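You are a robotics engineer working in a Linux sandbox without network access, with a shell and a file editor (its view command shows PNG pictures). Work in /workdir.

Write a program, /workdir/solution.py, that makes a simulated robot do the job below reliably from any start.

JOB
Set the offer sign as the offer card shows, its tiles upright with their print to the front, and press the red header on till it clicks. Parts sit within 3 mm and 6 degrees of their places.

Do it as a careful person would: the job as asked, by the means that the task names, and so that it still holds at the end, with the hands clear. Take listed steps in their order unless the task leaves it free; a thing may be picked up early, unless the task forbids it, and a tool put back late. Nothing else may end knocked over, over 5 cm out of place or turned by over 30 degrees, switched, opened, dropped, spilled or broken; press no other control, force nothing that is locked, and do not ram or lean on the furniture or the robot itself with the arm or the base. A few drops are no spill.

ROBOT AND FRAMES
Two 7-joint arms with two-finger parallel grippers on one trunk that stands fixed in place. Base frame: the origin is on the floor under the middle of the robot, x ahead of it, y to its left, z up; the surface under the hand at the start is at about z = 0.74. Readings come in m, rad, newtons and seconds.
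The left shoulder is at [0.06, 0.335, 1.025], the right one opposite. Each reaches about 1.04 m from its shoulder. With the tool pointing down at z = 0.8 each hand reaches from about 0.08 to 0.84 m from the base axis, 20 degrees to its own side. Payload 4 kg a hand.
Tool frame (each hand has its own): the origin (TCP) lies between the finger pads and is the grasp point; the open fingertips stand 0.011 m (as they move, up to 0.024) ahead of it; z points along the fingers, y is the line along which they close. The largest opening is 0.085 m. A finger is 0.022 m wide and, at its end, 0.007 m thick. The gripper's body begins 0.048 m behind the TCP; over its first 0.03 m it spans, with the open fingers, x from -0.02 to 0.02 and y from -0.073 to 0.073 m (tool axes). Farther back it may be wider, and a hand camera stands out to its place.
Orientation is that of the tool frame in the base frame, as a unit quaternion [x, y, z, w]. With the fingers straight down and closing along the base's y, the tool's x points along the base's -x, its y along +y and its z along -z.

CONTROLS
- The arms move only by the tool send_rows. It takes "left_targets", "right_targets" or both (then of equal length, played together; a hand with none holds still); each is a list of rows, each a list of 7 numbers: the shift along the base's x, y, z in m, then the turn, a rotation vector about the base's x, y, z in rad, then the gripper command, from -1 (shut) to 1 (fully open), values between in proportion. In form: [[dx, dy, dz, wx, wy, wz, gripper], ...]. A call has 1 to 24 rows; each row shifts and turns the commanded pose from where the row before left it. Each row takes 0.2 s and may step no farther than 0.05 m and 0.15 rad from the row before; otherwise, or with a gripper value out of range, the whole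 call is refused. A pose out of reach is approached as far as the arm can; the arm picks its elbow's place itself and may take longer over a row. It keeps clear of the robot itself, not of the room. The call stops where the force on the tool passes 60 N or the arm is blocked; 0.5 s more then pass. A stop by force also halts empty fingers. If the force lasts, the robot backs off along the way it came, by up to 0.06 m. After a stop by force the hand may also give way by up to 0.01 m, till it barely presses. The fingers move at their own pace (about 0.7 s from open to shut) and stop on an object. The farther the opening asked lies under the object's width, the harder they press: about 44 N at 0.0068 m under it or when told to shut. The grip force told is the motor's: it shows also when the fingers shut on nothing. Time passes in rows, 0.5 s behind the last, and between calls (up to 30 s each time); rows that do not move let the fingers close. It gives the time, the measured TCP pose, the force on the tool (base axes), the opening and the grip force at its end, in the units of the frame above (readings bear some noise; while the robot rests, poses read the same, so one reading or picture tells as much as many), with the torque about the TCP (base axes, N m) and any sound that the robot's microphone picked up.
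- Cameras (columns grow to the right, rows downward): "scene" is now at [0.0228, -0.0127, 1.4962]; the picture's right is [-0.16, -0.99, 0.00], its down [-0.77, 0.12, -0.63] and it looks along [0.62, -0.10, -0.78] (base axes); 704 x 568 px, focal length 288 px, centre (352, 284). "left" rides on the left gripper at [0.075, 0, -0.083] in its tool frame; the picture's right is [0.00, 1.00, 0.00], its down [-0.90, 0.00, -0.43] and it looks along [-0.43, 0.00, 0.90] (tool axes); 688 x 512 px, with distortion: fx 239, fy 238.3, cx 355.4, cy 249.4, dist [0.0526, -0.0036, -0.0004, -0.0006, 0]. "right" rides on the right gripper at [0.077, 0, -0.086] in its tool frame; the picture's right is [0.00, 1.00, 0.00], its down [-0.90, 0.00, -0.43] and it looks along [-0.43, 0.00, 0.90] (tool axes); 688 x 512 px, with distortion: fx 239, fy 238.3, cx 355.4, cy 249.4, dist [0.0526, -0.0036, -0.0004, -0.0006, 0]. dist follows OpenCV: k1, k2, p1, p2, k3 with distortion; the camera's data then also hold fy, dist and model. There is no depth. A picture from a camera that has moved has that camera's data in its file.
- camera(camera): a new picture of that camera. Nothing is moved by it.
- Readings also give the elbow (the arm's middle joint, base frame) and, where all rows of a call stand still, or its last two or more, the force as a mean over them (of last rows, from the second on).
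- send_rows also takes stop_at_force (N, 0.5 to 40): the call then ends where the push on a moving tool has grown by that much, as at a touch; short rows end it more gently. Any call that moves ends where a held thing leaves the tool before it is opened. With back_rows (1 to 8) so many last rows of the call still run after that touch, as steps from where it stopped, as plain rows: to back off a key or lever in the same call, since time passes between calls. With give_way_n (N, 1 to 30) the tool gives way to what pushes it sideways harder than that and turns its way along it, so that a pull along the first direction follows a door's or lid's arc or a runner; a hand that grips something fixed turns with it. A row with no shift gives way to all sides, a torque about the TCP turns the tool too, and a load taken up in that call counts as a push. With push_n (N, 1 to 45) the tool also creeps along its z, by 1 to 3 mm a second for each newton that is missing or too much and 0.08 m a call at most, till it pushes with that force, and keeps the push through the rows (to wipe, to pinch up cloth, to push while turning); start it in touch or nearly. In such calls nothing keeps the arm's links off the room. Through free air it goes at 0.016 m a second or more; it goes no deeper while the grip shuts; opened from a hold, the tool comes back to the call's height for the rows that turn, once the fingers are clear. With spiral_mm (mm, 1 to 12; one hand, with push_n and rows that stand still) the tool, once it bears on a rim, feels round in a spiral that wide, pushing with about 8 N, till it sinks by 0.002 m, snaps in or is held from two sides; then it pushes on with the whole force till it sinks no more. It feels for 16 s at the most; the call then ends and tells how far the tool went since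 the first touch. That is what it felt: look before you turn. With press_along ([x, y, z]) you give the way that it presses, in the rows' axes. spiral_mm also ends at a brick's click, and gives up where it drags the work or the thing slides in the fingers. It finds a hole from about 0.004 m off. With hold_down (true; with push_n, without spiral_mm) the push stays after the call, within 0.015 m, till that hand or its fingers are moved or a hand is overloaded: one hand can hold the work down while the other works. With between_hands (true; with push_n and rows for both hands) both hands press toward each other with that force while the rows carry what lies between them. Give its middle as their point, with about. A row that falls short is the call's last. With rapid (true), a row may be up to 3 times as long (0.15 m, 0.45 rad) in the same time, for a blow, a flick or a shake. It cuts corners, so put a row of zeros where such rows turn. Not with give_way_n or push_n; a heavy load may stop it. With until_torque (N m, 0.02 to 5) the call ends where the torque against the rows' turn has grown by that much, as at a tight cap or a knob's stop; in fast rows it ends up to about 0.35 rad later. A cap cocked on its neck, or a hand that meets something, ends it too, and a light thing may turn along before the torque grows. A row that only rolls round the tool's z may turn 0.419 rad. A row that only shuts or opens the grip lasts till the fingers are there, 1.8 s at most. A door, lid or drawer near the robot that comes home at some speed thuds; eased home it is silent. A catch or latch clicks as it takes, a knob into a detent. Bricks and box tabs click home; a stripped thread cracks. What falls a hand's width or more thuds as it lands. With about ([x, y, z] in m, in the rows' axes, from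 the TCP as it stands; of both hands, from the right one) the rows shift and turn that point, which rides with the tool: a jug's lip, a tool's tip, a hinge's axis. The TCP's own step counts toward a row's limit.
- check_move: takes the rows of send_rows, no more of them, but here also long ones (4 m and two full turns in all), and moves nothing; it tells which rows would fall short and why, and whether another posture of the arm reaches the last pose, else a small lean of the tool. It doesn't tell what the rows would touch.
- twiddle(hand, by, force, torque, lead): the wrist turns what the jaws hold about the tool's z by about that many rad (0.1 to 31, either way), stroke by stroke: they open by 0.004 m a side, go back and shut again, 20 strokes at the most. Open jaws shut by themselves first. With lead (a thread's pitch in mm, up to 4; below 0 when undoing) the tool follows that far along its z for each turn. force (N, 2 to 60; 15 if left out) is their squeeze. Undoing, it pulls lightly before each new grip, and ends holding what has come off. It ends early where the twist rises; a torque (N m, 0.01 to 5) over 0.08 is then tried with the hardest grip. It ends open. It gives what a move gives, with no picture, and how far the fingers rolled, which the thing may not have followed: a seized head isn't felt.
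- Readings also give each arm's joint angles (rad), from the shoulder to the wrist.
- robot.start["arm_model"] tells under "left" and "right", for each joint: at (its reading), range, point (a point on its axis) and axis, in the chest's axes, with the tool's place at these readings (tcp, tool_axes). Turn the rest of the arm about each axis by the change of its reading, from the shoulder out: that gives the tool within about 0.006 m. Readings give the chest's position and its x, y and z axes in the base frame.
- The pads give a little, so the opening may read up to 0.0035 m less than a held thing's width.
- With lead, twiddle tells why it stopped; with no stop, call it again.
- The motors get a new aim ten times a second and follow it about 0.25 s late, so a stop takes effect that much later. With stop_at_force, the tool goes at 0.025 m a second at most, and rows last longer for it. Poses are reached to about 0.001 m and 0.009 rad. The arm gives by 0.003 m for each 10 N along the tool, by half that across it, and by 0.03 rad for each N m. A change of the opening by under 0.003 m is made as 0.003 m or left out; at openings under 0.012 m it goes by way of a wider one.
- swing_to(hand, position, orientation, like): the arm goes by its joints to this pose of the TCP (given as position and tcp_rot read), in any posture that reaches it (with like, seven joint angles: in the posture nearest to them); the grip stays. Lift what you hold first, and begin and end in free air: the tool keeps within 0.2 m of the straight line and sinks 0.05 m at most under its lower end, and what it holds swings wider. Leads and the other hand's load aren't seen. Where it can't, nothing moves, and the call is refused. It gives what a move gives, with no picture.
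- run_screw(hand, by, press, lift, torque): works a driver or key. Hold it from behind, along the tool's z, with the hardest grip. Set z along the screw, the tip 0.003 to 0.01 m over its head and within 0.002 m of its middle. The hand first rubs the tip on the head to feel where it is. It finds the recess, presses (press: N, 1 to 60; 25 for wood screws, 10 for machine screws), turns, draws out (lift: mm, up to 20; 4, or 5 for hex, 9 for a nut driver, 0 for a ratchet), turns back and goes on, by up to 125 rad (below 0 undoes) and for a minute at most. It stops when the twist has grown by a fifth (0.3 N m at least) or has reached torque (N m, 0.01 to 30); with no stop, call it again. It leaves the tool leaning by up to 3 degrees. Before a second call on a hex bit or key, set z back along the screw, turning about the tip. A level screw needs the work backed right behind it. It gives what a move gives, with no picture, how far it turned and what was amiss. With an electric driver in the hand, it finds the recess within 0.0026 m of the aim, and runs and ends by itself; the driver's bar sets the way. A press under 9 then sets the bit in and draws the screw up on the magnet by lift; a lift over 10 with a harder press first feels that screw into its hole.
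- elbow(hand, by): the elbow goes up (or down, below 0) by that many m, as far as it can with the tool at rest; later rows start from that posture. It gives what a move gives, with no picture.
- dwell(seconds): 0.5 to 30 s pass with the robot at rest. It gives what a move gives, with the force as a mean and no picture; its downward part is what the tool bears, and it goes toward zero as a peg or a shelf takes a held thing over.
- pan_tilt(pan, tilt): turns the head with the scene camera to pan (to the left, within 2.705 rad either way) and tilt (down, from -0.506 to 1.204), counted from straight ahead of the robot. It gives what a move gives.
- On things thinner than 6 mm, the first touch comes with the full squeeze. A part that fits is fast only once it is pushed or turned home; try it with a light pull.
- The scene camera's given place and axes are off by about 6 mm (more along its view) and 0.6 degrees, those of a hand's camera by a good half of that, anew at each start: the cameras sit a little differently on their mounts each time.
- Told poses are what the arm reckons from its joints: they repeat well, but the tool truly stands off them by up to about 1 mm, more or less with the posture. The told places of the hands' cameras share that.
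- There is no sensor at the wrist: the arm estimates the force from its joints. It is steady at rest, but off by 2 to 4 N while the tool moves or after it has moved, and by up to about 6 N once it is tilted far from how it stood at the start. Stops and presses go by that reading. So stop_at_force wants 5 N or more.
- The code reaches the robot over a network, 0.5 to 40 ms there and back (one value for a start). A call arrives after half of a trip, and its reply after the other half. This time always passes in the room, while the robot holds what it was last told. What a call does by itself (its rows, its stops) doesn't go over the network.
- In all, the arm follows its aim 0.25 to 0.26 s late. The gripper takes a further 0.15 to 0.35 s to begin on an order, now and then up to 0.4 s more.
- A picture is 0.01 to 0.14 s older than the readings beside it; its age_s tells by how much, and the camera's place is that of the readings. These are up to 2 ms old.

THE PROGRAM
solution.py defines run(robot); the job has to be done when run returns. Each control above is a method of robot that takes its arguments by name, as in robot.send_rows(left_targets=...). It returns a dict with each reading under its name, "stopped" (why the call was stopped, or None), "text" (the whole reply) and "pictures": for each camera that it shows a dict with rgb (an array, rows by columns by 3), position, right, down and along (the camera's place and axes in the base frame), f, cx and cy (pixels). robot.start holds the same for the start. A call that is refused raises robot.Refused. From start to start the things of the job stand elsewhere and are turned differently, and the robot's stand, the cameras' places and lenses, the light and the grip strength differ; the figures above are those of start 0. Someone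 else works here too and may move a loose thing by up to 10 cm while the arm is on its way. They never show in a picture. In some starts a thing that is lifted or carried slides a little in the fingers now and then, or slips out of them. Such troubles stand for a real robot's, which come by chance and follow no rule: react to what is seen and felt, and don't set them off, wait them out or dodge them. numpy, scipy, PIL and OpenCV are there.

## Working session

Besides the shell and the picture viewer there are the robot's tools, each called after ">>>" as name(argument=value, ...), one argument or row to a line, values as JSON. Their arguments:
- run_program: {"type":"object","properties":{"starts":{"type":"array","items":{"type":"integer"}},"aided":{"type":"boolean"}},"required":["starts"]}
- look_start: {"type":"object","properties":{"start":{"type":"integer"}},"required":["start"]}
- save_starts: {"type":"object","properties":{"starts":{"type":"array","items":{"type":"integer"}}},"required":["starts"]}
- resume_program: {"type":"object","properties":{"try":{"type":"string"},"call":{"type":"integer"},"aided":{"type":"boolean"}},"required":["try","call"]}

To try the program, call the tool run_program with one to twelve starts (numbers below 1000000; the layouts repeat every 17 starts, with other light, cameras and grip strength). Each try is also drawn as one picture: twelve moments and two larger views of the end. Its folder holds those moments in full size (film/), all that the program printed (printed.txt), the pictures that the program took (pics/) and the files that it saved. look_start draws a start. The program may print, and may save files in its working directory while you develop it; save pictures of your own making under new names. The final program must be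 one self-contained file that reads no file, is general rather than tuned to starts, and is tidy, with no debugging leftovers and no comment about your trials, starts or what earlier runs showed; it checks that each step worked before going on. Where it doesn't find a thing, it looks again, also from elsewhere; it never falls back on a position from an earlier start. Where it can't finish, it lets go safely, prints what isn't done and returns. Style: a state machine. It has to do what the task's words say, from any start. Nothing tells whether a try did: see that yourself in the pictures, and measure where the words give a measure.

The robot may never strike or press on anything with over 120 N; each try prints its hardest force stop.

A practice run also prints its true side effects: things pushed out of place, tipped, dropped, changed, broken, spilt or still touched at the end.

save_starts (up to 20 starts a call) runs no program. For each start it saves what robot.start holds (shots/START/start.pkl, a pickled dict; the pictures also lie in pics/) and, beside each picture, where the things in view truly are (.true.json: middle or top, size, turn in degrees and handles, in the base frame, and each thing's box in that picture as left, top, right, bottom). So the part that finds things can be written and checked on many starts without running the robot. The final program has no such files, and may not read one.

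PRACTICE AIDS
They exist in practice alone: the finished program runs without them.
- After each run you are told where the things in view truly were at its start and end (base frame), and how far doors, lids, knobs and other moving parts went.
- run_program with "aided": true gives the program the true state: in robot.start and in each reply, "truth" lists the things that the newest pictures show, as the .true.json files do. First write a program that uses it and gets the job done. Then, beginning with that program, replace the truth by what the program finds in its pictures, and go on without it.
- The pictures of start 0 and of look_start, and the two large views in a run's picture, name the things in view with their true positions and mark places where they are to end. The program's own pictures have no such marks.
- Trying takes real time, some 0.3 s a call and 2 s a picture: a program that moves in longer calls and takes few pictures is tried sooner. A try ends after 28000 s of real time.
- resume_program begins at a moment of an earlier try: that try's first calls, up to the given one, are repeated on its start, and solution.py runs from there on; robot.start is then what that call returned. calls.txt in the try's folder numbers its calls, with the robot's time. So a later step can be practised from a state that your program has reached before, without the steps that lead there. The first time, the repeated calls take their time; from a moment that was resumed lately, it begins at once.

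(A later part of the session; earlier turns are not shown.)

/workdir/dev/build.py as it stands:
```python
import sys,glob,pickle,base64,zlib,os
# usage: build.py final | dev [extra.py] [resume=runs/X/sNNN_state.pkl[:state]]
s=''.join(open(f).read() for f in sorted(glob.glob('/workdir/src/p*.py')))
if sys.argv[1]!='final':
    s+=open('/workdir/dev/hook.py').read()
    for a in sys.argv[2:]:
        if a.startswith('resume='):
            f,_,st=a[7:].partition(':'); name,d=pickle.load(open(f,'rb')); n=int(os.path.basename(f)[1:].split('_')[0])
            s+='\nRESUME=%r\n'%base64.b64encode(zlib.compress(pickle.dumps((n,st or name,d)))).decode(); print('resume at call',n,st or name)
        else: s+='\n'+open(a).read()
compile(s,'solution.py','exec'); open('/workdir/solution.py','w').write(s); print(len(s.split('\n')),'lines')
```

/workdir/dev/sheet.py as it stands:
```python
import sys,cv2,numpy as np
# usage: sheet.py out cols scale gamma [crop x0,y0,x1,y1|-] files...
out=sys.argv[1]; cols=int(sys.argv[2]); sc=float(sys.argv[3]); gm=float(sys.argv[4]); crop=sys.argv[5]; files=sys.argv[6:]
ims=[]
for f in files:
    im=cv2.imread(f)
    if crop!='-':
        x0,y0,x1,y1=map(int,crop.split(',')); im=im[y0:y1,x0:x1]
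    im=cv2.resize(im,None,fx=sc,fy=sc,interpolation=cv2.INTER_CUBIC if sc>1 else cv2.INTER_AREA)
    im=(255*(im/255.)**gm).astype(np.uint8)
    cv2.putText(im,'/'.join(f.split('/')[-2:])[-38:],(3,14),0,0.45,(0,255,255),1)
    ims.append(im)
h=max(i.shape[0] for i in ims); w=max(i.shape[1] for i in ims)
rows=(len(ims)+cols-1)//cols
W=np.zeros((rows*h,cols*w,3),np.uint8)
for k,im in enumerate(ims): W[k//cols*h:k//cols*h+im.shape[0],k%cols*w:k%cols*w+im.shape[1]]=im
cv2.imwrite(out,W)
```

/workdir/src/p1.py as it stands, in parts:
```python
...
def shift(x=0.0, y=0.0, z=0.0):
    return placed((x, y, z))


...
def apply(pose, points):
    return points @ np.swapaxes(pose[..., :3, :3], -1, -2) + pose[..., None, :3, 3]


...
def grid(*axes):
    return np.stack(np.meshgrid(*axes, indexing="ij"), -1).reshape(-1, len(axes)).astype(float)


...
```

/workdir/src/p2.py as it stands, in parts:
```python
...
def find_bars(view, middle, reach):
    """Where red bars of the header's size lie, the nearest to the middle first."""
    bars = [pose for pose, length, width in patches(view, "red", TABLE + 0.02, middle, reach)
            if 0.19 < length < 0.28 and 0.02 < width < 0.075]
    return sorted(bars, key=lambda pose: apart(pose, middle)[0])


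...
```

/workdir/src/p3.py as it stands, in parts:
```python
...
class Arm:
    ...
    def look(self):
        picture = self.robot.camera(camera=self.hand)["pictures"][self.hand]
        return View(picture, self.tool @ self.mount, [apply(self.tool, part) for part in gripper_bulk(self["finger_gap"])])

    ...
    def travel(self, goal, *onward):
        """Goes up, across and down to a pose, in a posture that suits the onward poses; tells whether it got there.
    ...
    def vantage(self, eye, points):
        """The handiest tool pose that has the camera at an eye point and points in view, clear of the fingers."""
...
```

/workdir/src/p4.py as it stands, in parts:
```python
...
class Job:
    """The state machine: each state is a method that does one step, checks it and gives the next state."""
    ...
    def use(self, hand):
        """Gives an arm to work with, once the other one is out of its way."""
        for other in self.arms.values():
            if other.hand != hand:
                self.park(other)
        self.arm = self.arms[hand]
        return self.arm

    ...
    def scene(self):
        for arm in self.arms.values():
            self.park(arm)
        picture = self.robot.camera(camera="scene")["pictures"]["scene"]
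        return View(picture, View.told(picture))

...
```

View /workdir/pics/a.png

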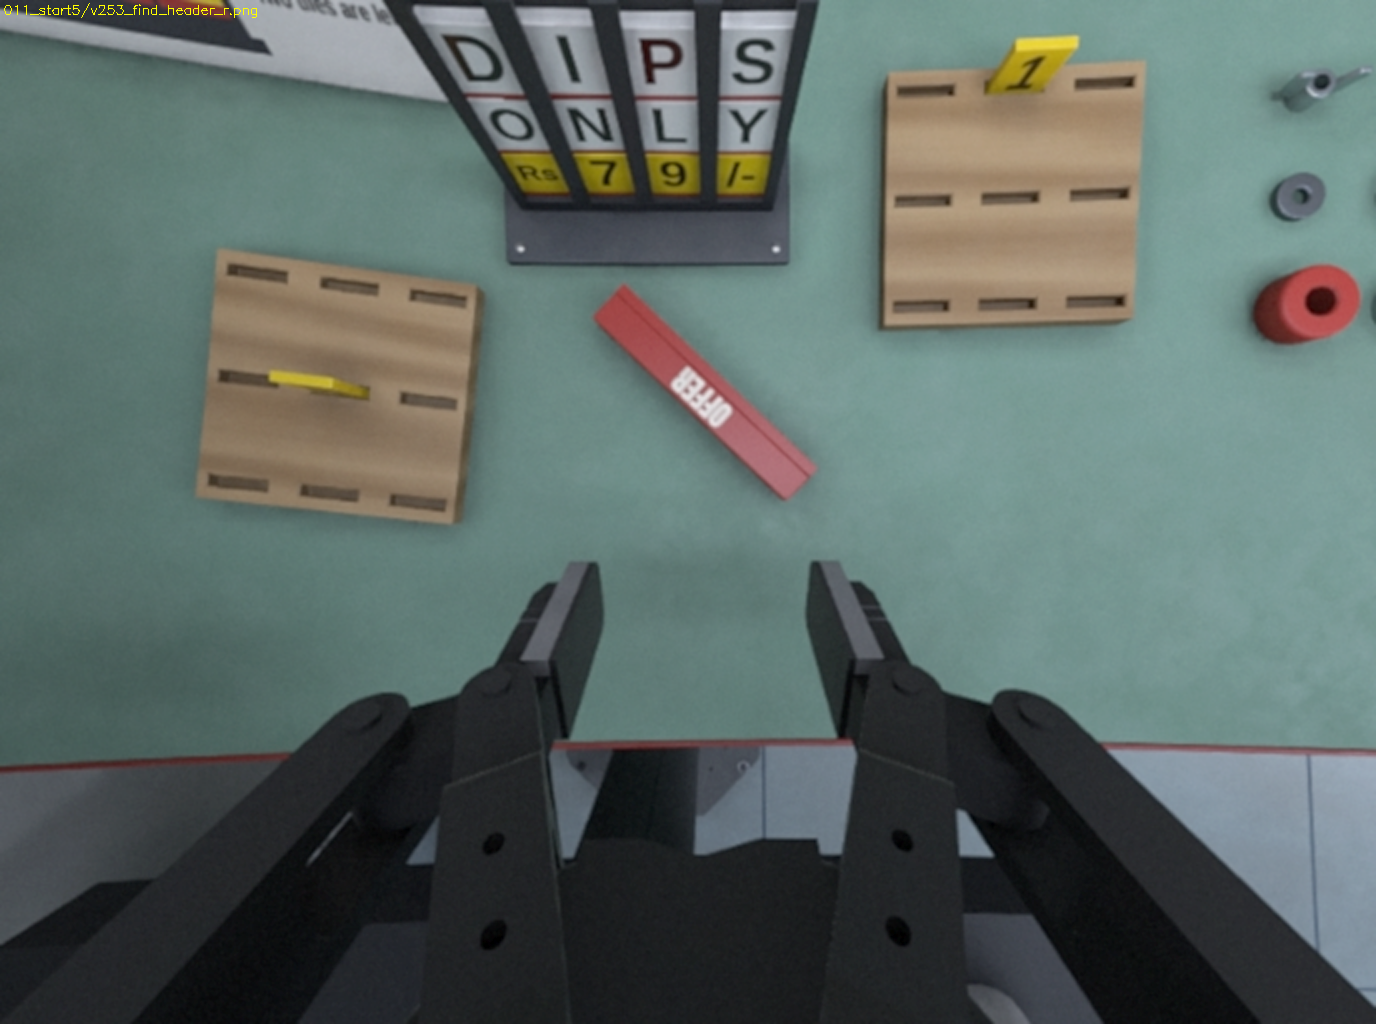

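```bash
cd /workdir && python3 - <<'E'
import json,glob
for s in range(17):
    f=sorted(glob.glob(f'shots/{s}/pics/*scene*.true.json'))[0]
    d=json.load(open(f)); 
    L=d if isinstance(d,list) else d.get('things',d)
    for t in L:
        n=t.get('name','')
        if 'header' in n: print(s,{k:v for k,v in t.items() if k not in('box','name','size')})
E
cat > dev/x1.py <<'E'
def peek(job):
    v=job.scene(); bars=find_bars(v,job.frame@shift(-0.15),(0.3,0.5)); h=bars[0]
    arm=job.use('left')
    for k,(eye) in enumerate([h@shift(0.10,0.12,0.17),h@shift(-0.14,0.0,0.15)]):
        tool=arm.vantage(eye[:3,3],apply(h,grid([0],(-.1,.1),[0])))
        if tool is not None:
            arm.travel(tool); arm.look()
    return None
Job.peek=peek
DIVERT=lambda job,nxt: job.peek if nxt.__name__=='read_offer' else nxt
E
python3 dev/build.py dev dev/x1.py
```

```text
0 {'centre': [0.505, -0.072, 0.759], 'yaw': -63.0, 'tilt': 0, 'foot_top_z': [0.74, 0.778]}
1 {'centre': [0.525, -0.063, 0.759], 'yaw': -105.0, 'tilt': 0, 'foot_top_z': [0.74, 0.778]}
2 {'centre': [0.608, -0.063, 0.759], 'yaw': -103.0, 'tilt': 0, 'foot_top_z': [0.74, 0.778]}
3 {'centre': [0.557, -0.093, 0.759], 'yaw': -78.0, 'tilt': 0, 'foot_top_z': [0.74, 0.778]}
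4 {'centre': [0.493, -0.023, 0.759], 'yaw': -125.0, 'tilt': 0, 'foot_top_z': [0.74, 0.778]}
5 {'centre': [0.606, -0.107, 0.753], 'yaw': -134.0, 'tilt': 90, 'foot_top_z': [0.74, 0.766]}
6 {'centre': [0.538, 0.025, 0.759], 'yaw': -68.0, 'tilt': 0, 'foot_top_z': [0.74, 0.778]}
7 {'centre': [0.563, -0.013, 0.759], 'yaw': -97.0, 'tilt': 0, 'foot_top_z': [0.74, 0.778]}
8 {'centre': [0.541, -0.057, 0.759], 'yaw': -87.0, 'tilt': 0, 'foot_top_z': [0.74, 0.778]}
9 {'centre': [0.557, -0.078, 0.759], 'yaw': -72.0, 'tilt': 0, 'foot_top_z': [0.74, 0.778]}
10 {'centre': [0.496, -0.066, 0.753], 'yaw': -51.0, 'tilt': 90, 'foot_top_z': [0.74, 0.766]}
11 {'centre': [0.555, -0.092, 0.759], 'yaw': -78.0, 'tilt': 0, 'foot_top_z': [0.74, 0.778]}
12 {'centre': [0.595, 0.058, 0.759], 'yaw': -94.0, 'tilt': 0, 'foot_top_z': [0.74, 0.778]}
13 {'centre': [0.508, -0.032, 0.753], 'yaw': -136.0, 'tilt': 90, 'foot_top_z': [0.74, 0.766]}
14 {'centre': [0.501, -0.036, 0.759], 'yaw': -89.0, 'tilt': 0, 'foot_top_z': [0.74, 0.778]}
15 {'centre': [0.542, 0.014, 0.759], 'yaw': -99.0, 'tilt': 0, 'foot_top_z': [0.74, 0.778]}
16 {'centre': [0.518, -0.061, 0.759], 'yaw': -76.0, 'tilt': 0, 'foot_top_z': [0.74, 0.778]}
1117 lines
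```

>>> run_program(
  starts=[0],
)

```text
start 0: the program ran to its end; ended at 63 s after 23 calls; force stops 0; side effects: none; picture: runs/012_start0/film.png
truly, at the start (base frame, m): letter n tile middle [0.535, 0.218, 0.769], turned -65.0 degrees; figure seven tile middle [0.565, 0.155, 0.769], turned -65.0 degrees; letter s tile middle [0.595, 0.092, 0.769], turned -65.0 degrees; stroke tile middle [0.612, 0.255, 0.769], turned -65.0 degrees; letter d tile middle [0.672, 0.128, 0.769], turned -65.0 degrees; letter l tile middle [0.688, 0.291, 0.769], turned -65.0 degrees; letter p tile middle [0.557, -0.287, 0.769], turned -114.0 degrees; letter y tile middle [0.528, -0.351, 0.769], turned -114.0 degrees; rupee tile middle [0.499, -0.414, 0.769], turned -114.0 degrees; letter i tile middle [0.634, -0.322, 0.769], turned -114.0 degrees; figure nine tile middle [0.605, -0.386, 0.769], turned -114.0 degrees; letter o tile middle [0.576, -0.449, 0.769], turned -114.0 degrees; red sign header middle [0.505, -0.072, 0.759], turned -63.0 degrees; figure six tile middle [0.642, 0.192, 0.769], turned -65.0 degrees; tile stand middle [0.642, 0.192, 0.748], turned -65.0 degrees; tile stand middle [0.605, -0.386, 0.748], turned -114.0 degrees
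truly, at the end (base frame, m): letter n tile middle [0.535, 0.218, 0.769], turned -65.0 degrees; figure seven tile middle [0.565, 0.155, 0.769], turned -65.0 degrees; letter s tile middle [0.595, 0.092, 0.769], turned -65.0 degrees; stroke tile middle [0.612, 0.255, 0.769], turned -65.0 degrees; letter d tile middle [0.672, 0.128, 0.769], turned -65.0 degrees; letter l tile middle [0.688, 0.291, 0.769], turned -65.0 degrees; letter p tile middle [0.557, -0.287, 0.769], turned -114.0 degrees; letter y tile middle [0.528, -0.351, 0.769], turned -114.0 degrees; rupee tile middle [0.499, -0.414, 0.769], turned -114.0 degrees; letter i tile middle [0.634, -0.322, 0.769], turned -114.0 degrees; figure nine tile middle [0.605, -0.386, 0.769], turned -114.0 degrees; letter o tile middle [0.576, -0.449, 0.769], turned -114.0 degrees; red sign header middle [0.505, -0.072, 0.759], turned -63.0 degrees; figure six tile middle [0.642, 0.192, 0.769], turned -65.0 degrees; tile stand middle [0.605, -0.386, 0.748], turned -114.0 degrees; tile stand middle [0.642, 0.192, 0.748], turned -65.0 degrees
The sign is set and the header is on.
t 63.2 calls 23 elb 0.283 cpu 2
```

```bash
cd /workdir && ls runs/012_start0/*peek*png && python3 dev/sheet.py pics/a.png 2 1 0.8 - runs/012_start0/v*peek*.png
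```

```text
runs/012_start0/v016_peek_l.png
runs/012_start0/v020_peek_l.png
```

View /workdir/pics/a.png

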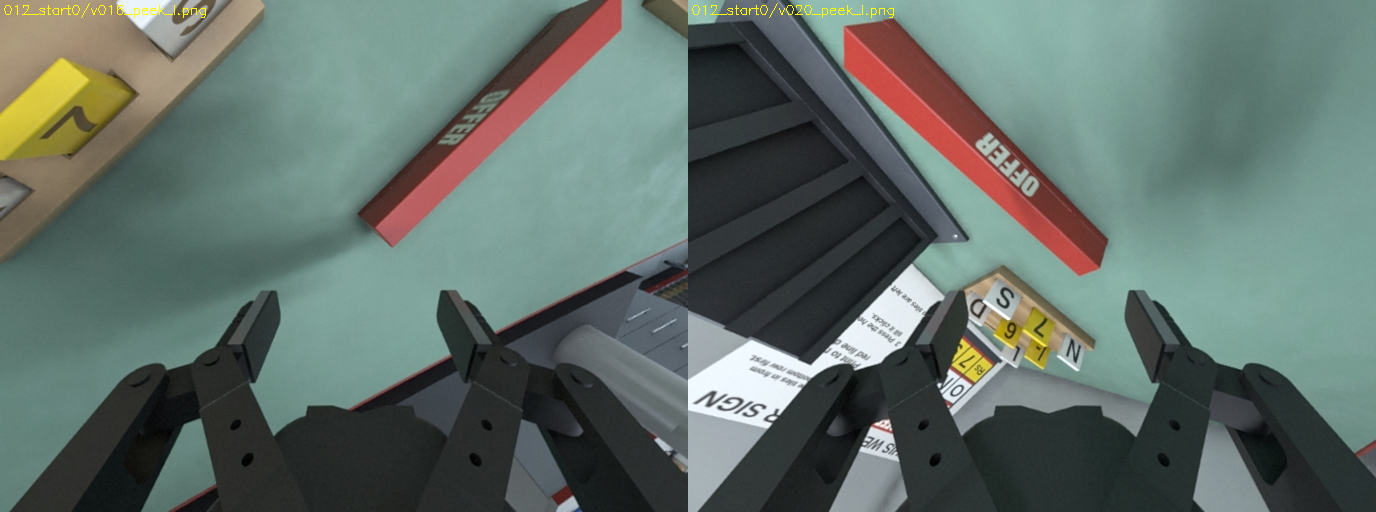

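```bash
cd /workdir && for d in runs/*; do n=$(grep -l "left the tool" $d/*.txt 2>/dev/null | head -1); [ -n "$n" ] && echo $d $(grep -h "left the tool" $d/*.txt | head -2 | cut -c1-200); done; ls runs/006_start5 runs/006_start6 runs/007_start5 | head -40; head -c 1200 runs/007_start5/calls.txt
```

```text
runs/004_start5 move right [ 0.606 -0.107 0.9 ] -> [ 0.6053 -0.1064 0.8929] ang 0.006 F [0.6, -0.3, 1.7] gap 0.014 stopped in row 4 (right hand): the held thing left the tool; the commanded pose is now the measure
runs/011_start6 #260 send_rows {'left_targets': 6} t 460.2 ('l', [0.6586, 0.0421, 0.9599], 'F', [0.1, 0.3, 0.4], 'gap', 0.0, 'elb', [0.37, 0.26, 1.3], [-0.2, 1.3, 1.3]) stopped in row 5 (left hand): the held thing
runs/006_start5:
calls.txt
film
film.png
pics
printed.txt
scene.pkl
solution.py

runs/006_start6:
calls.txt
film
film.png
pics
printed.txt
scene.pkl
solution.py

runs/007_start5:
calls.txt
card.pkl
film
film.png
over_left.pkl
over_right.pkl
pics
printed.txt
scene.pkl
solution.py
stand_left.pkl
stand_right.pkl
1 8.1 s swing_to
2 9.0 s send_rows
3 16.1 s swing_to
4 17.1 s send_rows
5 17.1 s camera
6 17.7 s camera
7 17.8 s camera
8 21.9 s swing_to
9 22.9 s send_rows
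10 22.9 s camera
11 23.8 s send_rows
12 32.2 s swing_to
13 33.8 s send_rows
14 33.8 s camera
15 35.1 s send_rows
16 41.4 s swing_to
17 42.3 s send_rows
18 50.0 s swing_to
19 51.2 s send_rows
20 51.2 s camera
21 52.3 s send_rows
22 58.8 s swing_to
23 59.8 s send_rows
```

```bash
cd /workdir && grep -v "^ *$" runs/004_start5/printed.txt | cut -c1-190 | head -24; grep -n "header\|grip" runs/004_start5/solution.py | tail -30 | cut -c1-220
```

```text
time: 3.5
left_position: [0.4396, 0.1354, 1.0755]
left_tcp_rot: [1.0, 0.002, 0.0, 0.0]
left_force: [-1.2, 0.5, -0.6]
left_moment: [-0.15, 0.0, 0.1]
left_finger_gap: 0.0852
left_grip_force: 0.0
left_joint angles: [1.312, 0.524, 1.398, 1.464, -0.517, 1.578, 0.052]
left_elbow: [0.1261, 0.124, 1.3861]
right_position: [0.397, -0.2319, 1.1657]
right_tcp_rot: [1.0, -0.001, -0.002, 0.001]
right_force: [1.1, -1.9, 3.1]
right_moment: [0.23, 0.12, 0.0]
right_finger_gap: 0.0852
right_grip_force: 0.1
right_joint angles: [2.56, -0.117, 2.211, 1.401, 0.094, 1.674, -0.339]
right_elbow: [0.1051, -0.3409, 1.4429]
left joints allow a turn about the tool's z of: [3.316, -3.491]
right joints allow a turn about the tool's z of: [2.793, -4.189]
chest position: [-0.0001, -0.0001, 1.0246]
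chest axes: [[1.0, 0.0, 0.0], [0.0, 1.0, 0.0], [0.0, 0.0, 1.0]]
head pan, tilt: [-0.157, 0.787]
move left [0.45 0.35 1.05] -> [0.4496 0.3508 1.0497] ang 0.0069 F [1.4, 0.9, -1.8] gap 0.0852 None [] t 5.3 1.2
move right [ 0.45 -0.4   1.05] -> [ 0.4498 -0.4     1.0498] ang 0.0048 F [1.0, -0.5, 2.9] gap 0.0852 None [] t 7.1 1.4
```

```bash
cd /workdir && grep -v "^ *$" runs/004_start5/printed.txt | cut -c1-170 | sed -n 25,48p; tail -32 runs/004_start5/solution.py | cut -c1-200
```

```text
look scene scene 0.6
move right [ 0.687 -0.06   0.98 ] -> [ 0.6883 -0.0598  0.9804] ang 0.0092 F [2.2, 0.1, 5.7] gap 0.0852 None [] t 11.4 2.9
[3.063, -0.88, 1.993, 1.698, 1.841, 1.131, -1.747] [0.3811, -0.341, 1.2981]
look right frame_right0 0.9
move right [ 0.787 -0.06   0.95 ] -> [ 0.786  -0.0603  0.95  ] ang 0.0048 F [2.1, -0.6, 6.4] gap 0.0852 None [] t 12.8 0.9
[3.065, -1.114, 1.922, 1.4, 1.946, 1.127, -1.499] [0.4351, -0.3451, 1.2161]
look right frame_right1 0.9
move right [0.787 0.015 0.94 ] -> [ 0.7869 -0.0481  0.9483] ang 0.0046 F [1.9, -0.9, 6.0] gap 0.0852 None [] t 13.9 0.7
[3.06, -1.276, 1.67, 1.379, 2.119, 1.318, -1.403] [0.46, -0.351, 1.153]
look right frame_right2 0.7
move right [ 0.787 -0.135  0.94 ] -> [ 0.7862 -0.1352  0.9401] ang 0.0026 F [1.9, -0.5, 5.4] gap 0.0852 None [] t 15.3 0.9
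[2.854, -1.271, 1.651, 1.543, 2.126, 1.269, -1.403] [0.4471, -0.4319, 1.1548]
look right frame_right3 0.7
move right [ 0.747 -0.06   0.94 ] -> [ 0.7474 -0.0597  0.9398] ang 0.0073 F [1.7, -0.1, 6.3] gap 0.0852 None [] t 16.5 0.8
[3.025, -1.34, 1.812, 1.77, 2.609, 1.499, -1.847] [0.4671, -0.364, 1.1269]
look right frame_right4 0.7
move right [ 0.807 -0.06   0.96 ] -> [ 0.7919 -0.0599  0.9556] ang 0.1535 F [1.1, -1.5, 4.9] gap 0.0852 None [] t 18.1 1.1
[3.061, -1.288, 1.58, 1.257, 2.014, 1.368, -1.234] [0.4621, -0.35, 1.1481]
look right frame_right5 1.1
move right [ 0.767 -0.11   0.95 ] -> [ 0.7663 -0.1103  0.95  ] ang 0.0065 F [0.7, 1.4, 6.1] gap 0.0852 None [] t 19.9 1.2
[2.594, -1.422, 1.471, 1.644, 1.974, 0.838, -0.695] [0.42, -0.5369, 1.093]
look right frame_right6 0.8
move right [ 0.767 -0.01   0.95 ] -> [ 0.7674 -0.0514  0.9503] ang 0.3636 F [2.4, 0.9, 6.2] gap 0.0852 None [] t 21.6 1.1
[3.058, -1.318, 1.621, 1.492, 2.253, 1.445, -1.197] [0.4651, -0.3521, 1.136]
    rows={}
    for h,sg in (('left',1),('right',-1)):
        rows[h+'_targets']=[[0,0,0,0,0,sg*math.pi/8,1.]]*8
    b.last=b.r.send_rows(**rows)
    print(b.last['text'])
def run(robot):
    b=Bot(robot)
    flip(b)
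    b.move('left',[0.45,0.35,1.05],T(30))
    b.move('right',[0.45,-0.4,1.05],T(30))
    b.look('scene','scene')
    F=np.array([0.787,-0.06,0.9])
    for h,sg in (('right',-1),('left',1)):
        for k,(d,R) in enumerate([([-0.1,0,0.08],T(50)),([0,0,0.05],T(50)),([0.0,0.075,0.04],T(50)),([0.0,-0.075,0.04],T(50)),([-0.04,0,0.04],T(70)),([0.02,0,0.06],T(35)),([-0.02,sg*0.05,0.05],T(55,-s
            if k==10: b.move(h,F+[-0.08,0,0.06],T(60))
            b.move(h,F+d,R); print(b.last[h+'_joint angles'],b.last[h+'_elbow'])
            b.look(h,f'frame_{h}{k}')
        b.move(h,[0.5,sg*0.3,1.0],T(50))
    b.move('left',[0.72,0.27,0.92],T(85)); b.look('left','card')
    b.move('left',[0.45,0.2,0.88],T(60,-7)); b.look('left','standL')
    b.move('left',[0.45,0.35,1.0],T(50))
    b.move('right',[0.6,-0.357,0.88],T(60)); b.look('right','standR')
    b.move('right',[0.606,-0.107,0.9],T(0,46)); b.look('right','hdr')
    print(b.last['right_joint angles'])
    b.move('right',[0.606,-0.107,0.768],T(0,46),g=0.5); b.look('right','hdr')
    b.move('right',g=-1); print(b.last['text'])
    b.move('right',[0.606,-0.107,0.9]); b.look('right','hdr_held')
    b.move('right',[0.58,-0.05,1.0],T(0,0)); b.look('scene','scene')
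    b.move('left',[0.58,0.2,0.93],T(80,-70)); b.look('left','hdr_in')
    b.move('left',[0.58,0.04,0.92],T(90,-75)); b.look('left','hdr_in')
    b.move('left',[0.5,0.04,0.92],T(90,-60)); b.look('left','hdr_in')
    b.move('left',[0.64,0.04,0.92],T(90,-75)); b.look('left','hdr_in')
```

```bash
cd /workdir && ls runs/011_start7/film; python3 - <<'E'
import cv2,glob
fs=sorted(glob.glob('/workdir/runs/011_start7/film/*'))
im=cv2.imread(fs[10]); print(im.shape, fs[10])
cv2.imwrite('/workdir/pics/a.png',im)
E
```

```text
00_0s.png
01_26s.png
02_58s.png
03_83s.png
04_110s.png
05_147s.png
06_187s.png
07_244s.png
08_305s.png
09_359s.png
10_446s.png
11_512s.png
(400, 640, 3) /workdir/runs/011_start7/film/10_446s.png
```

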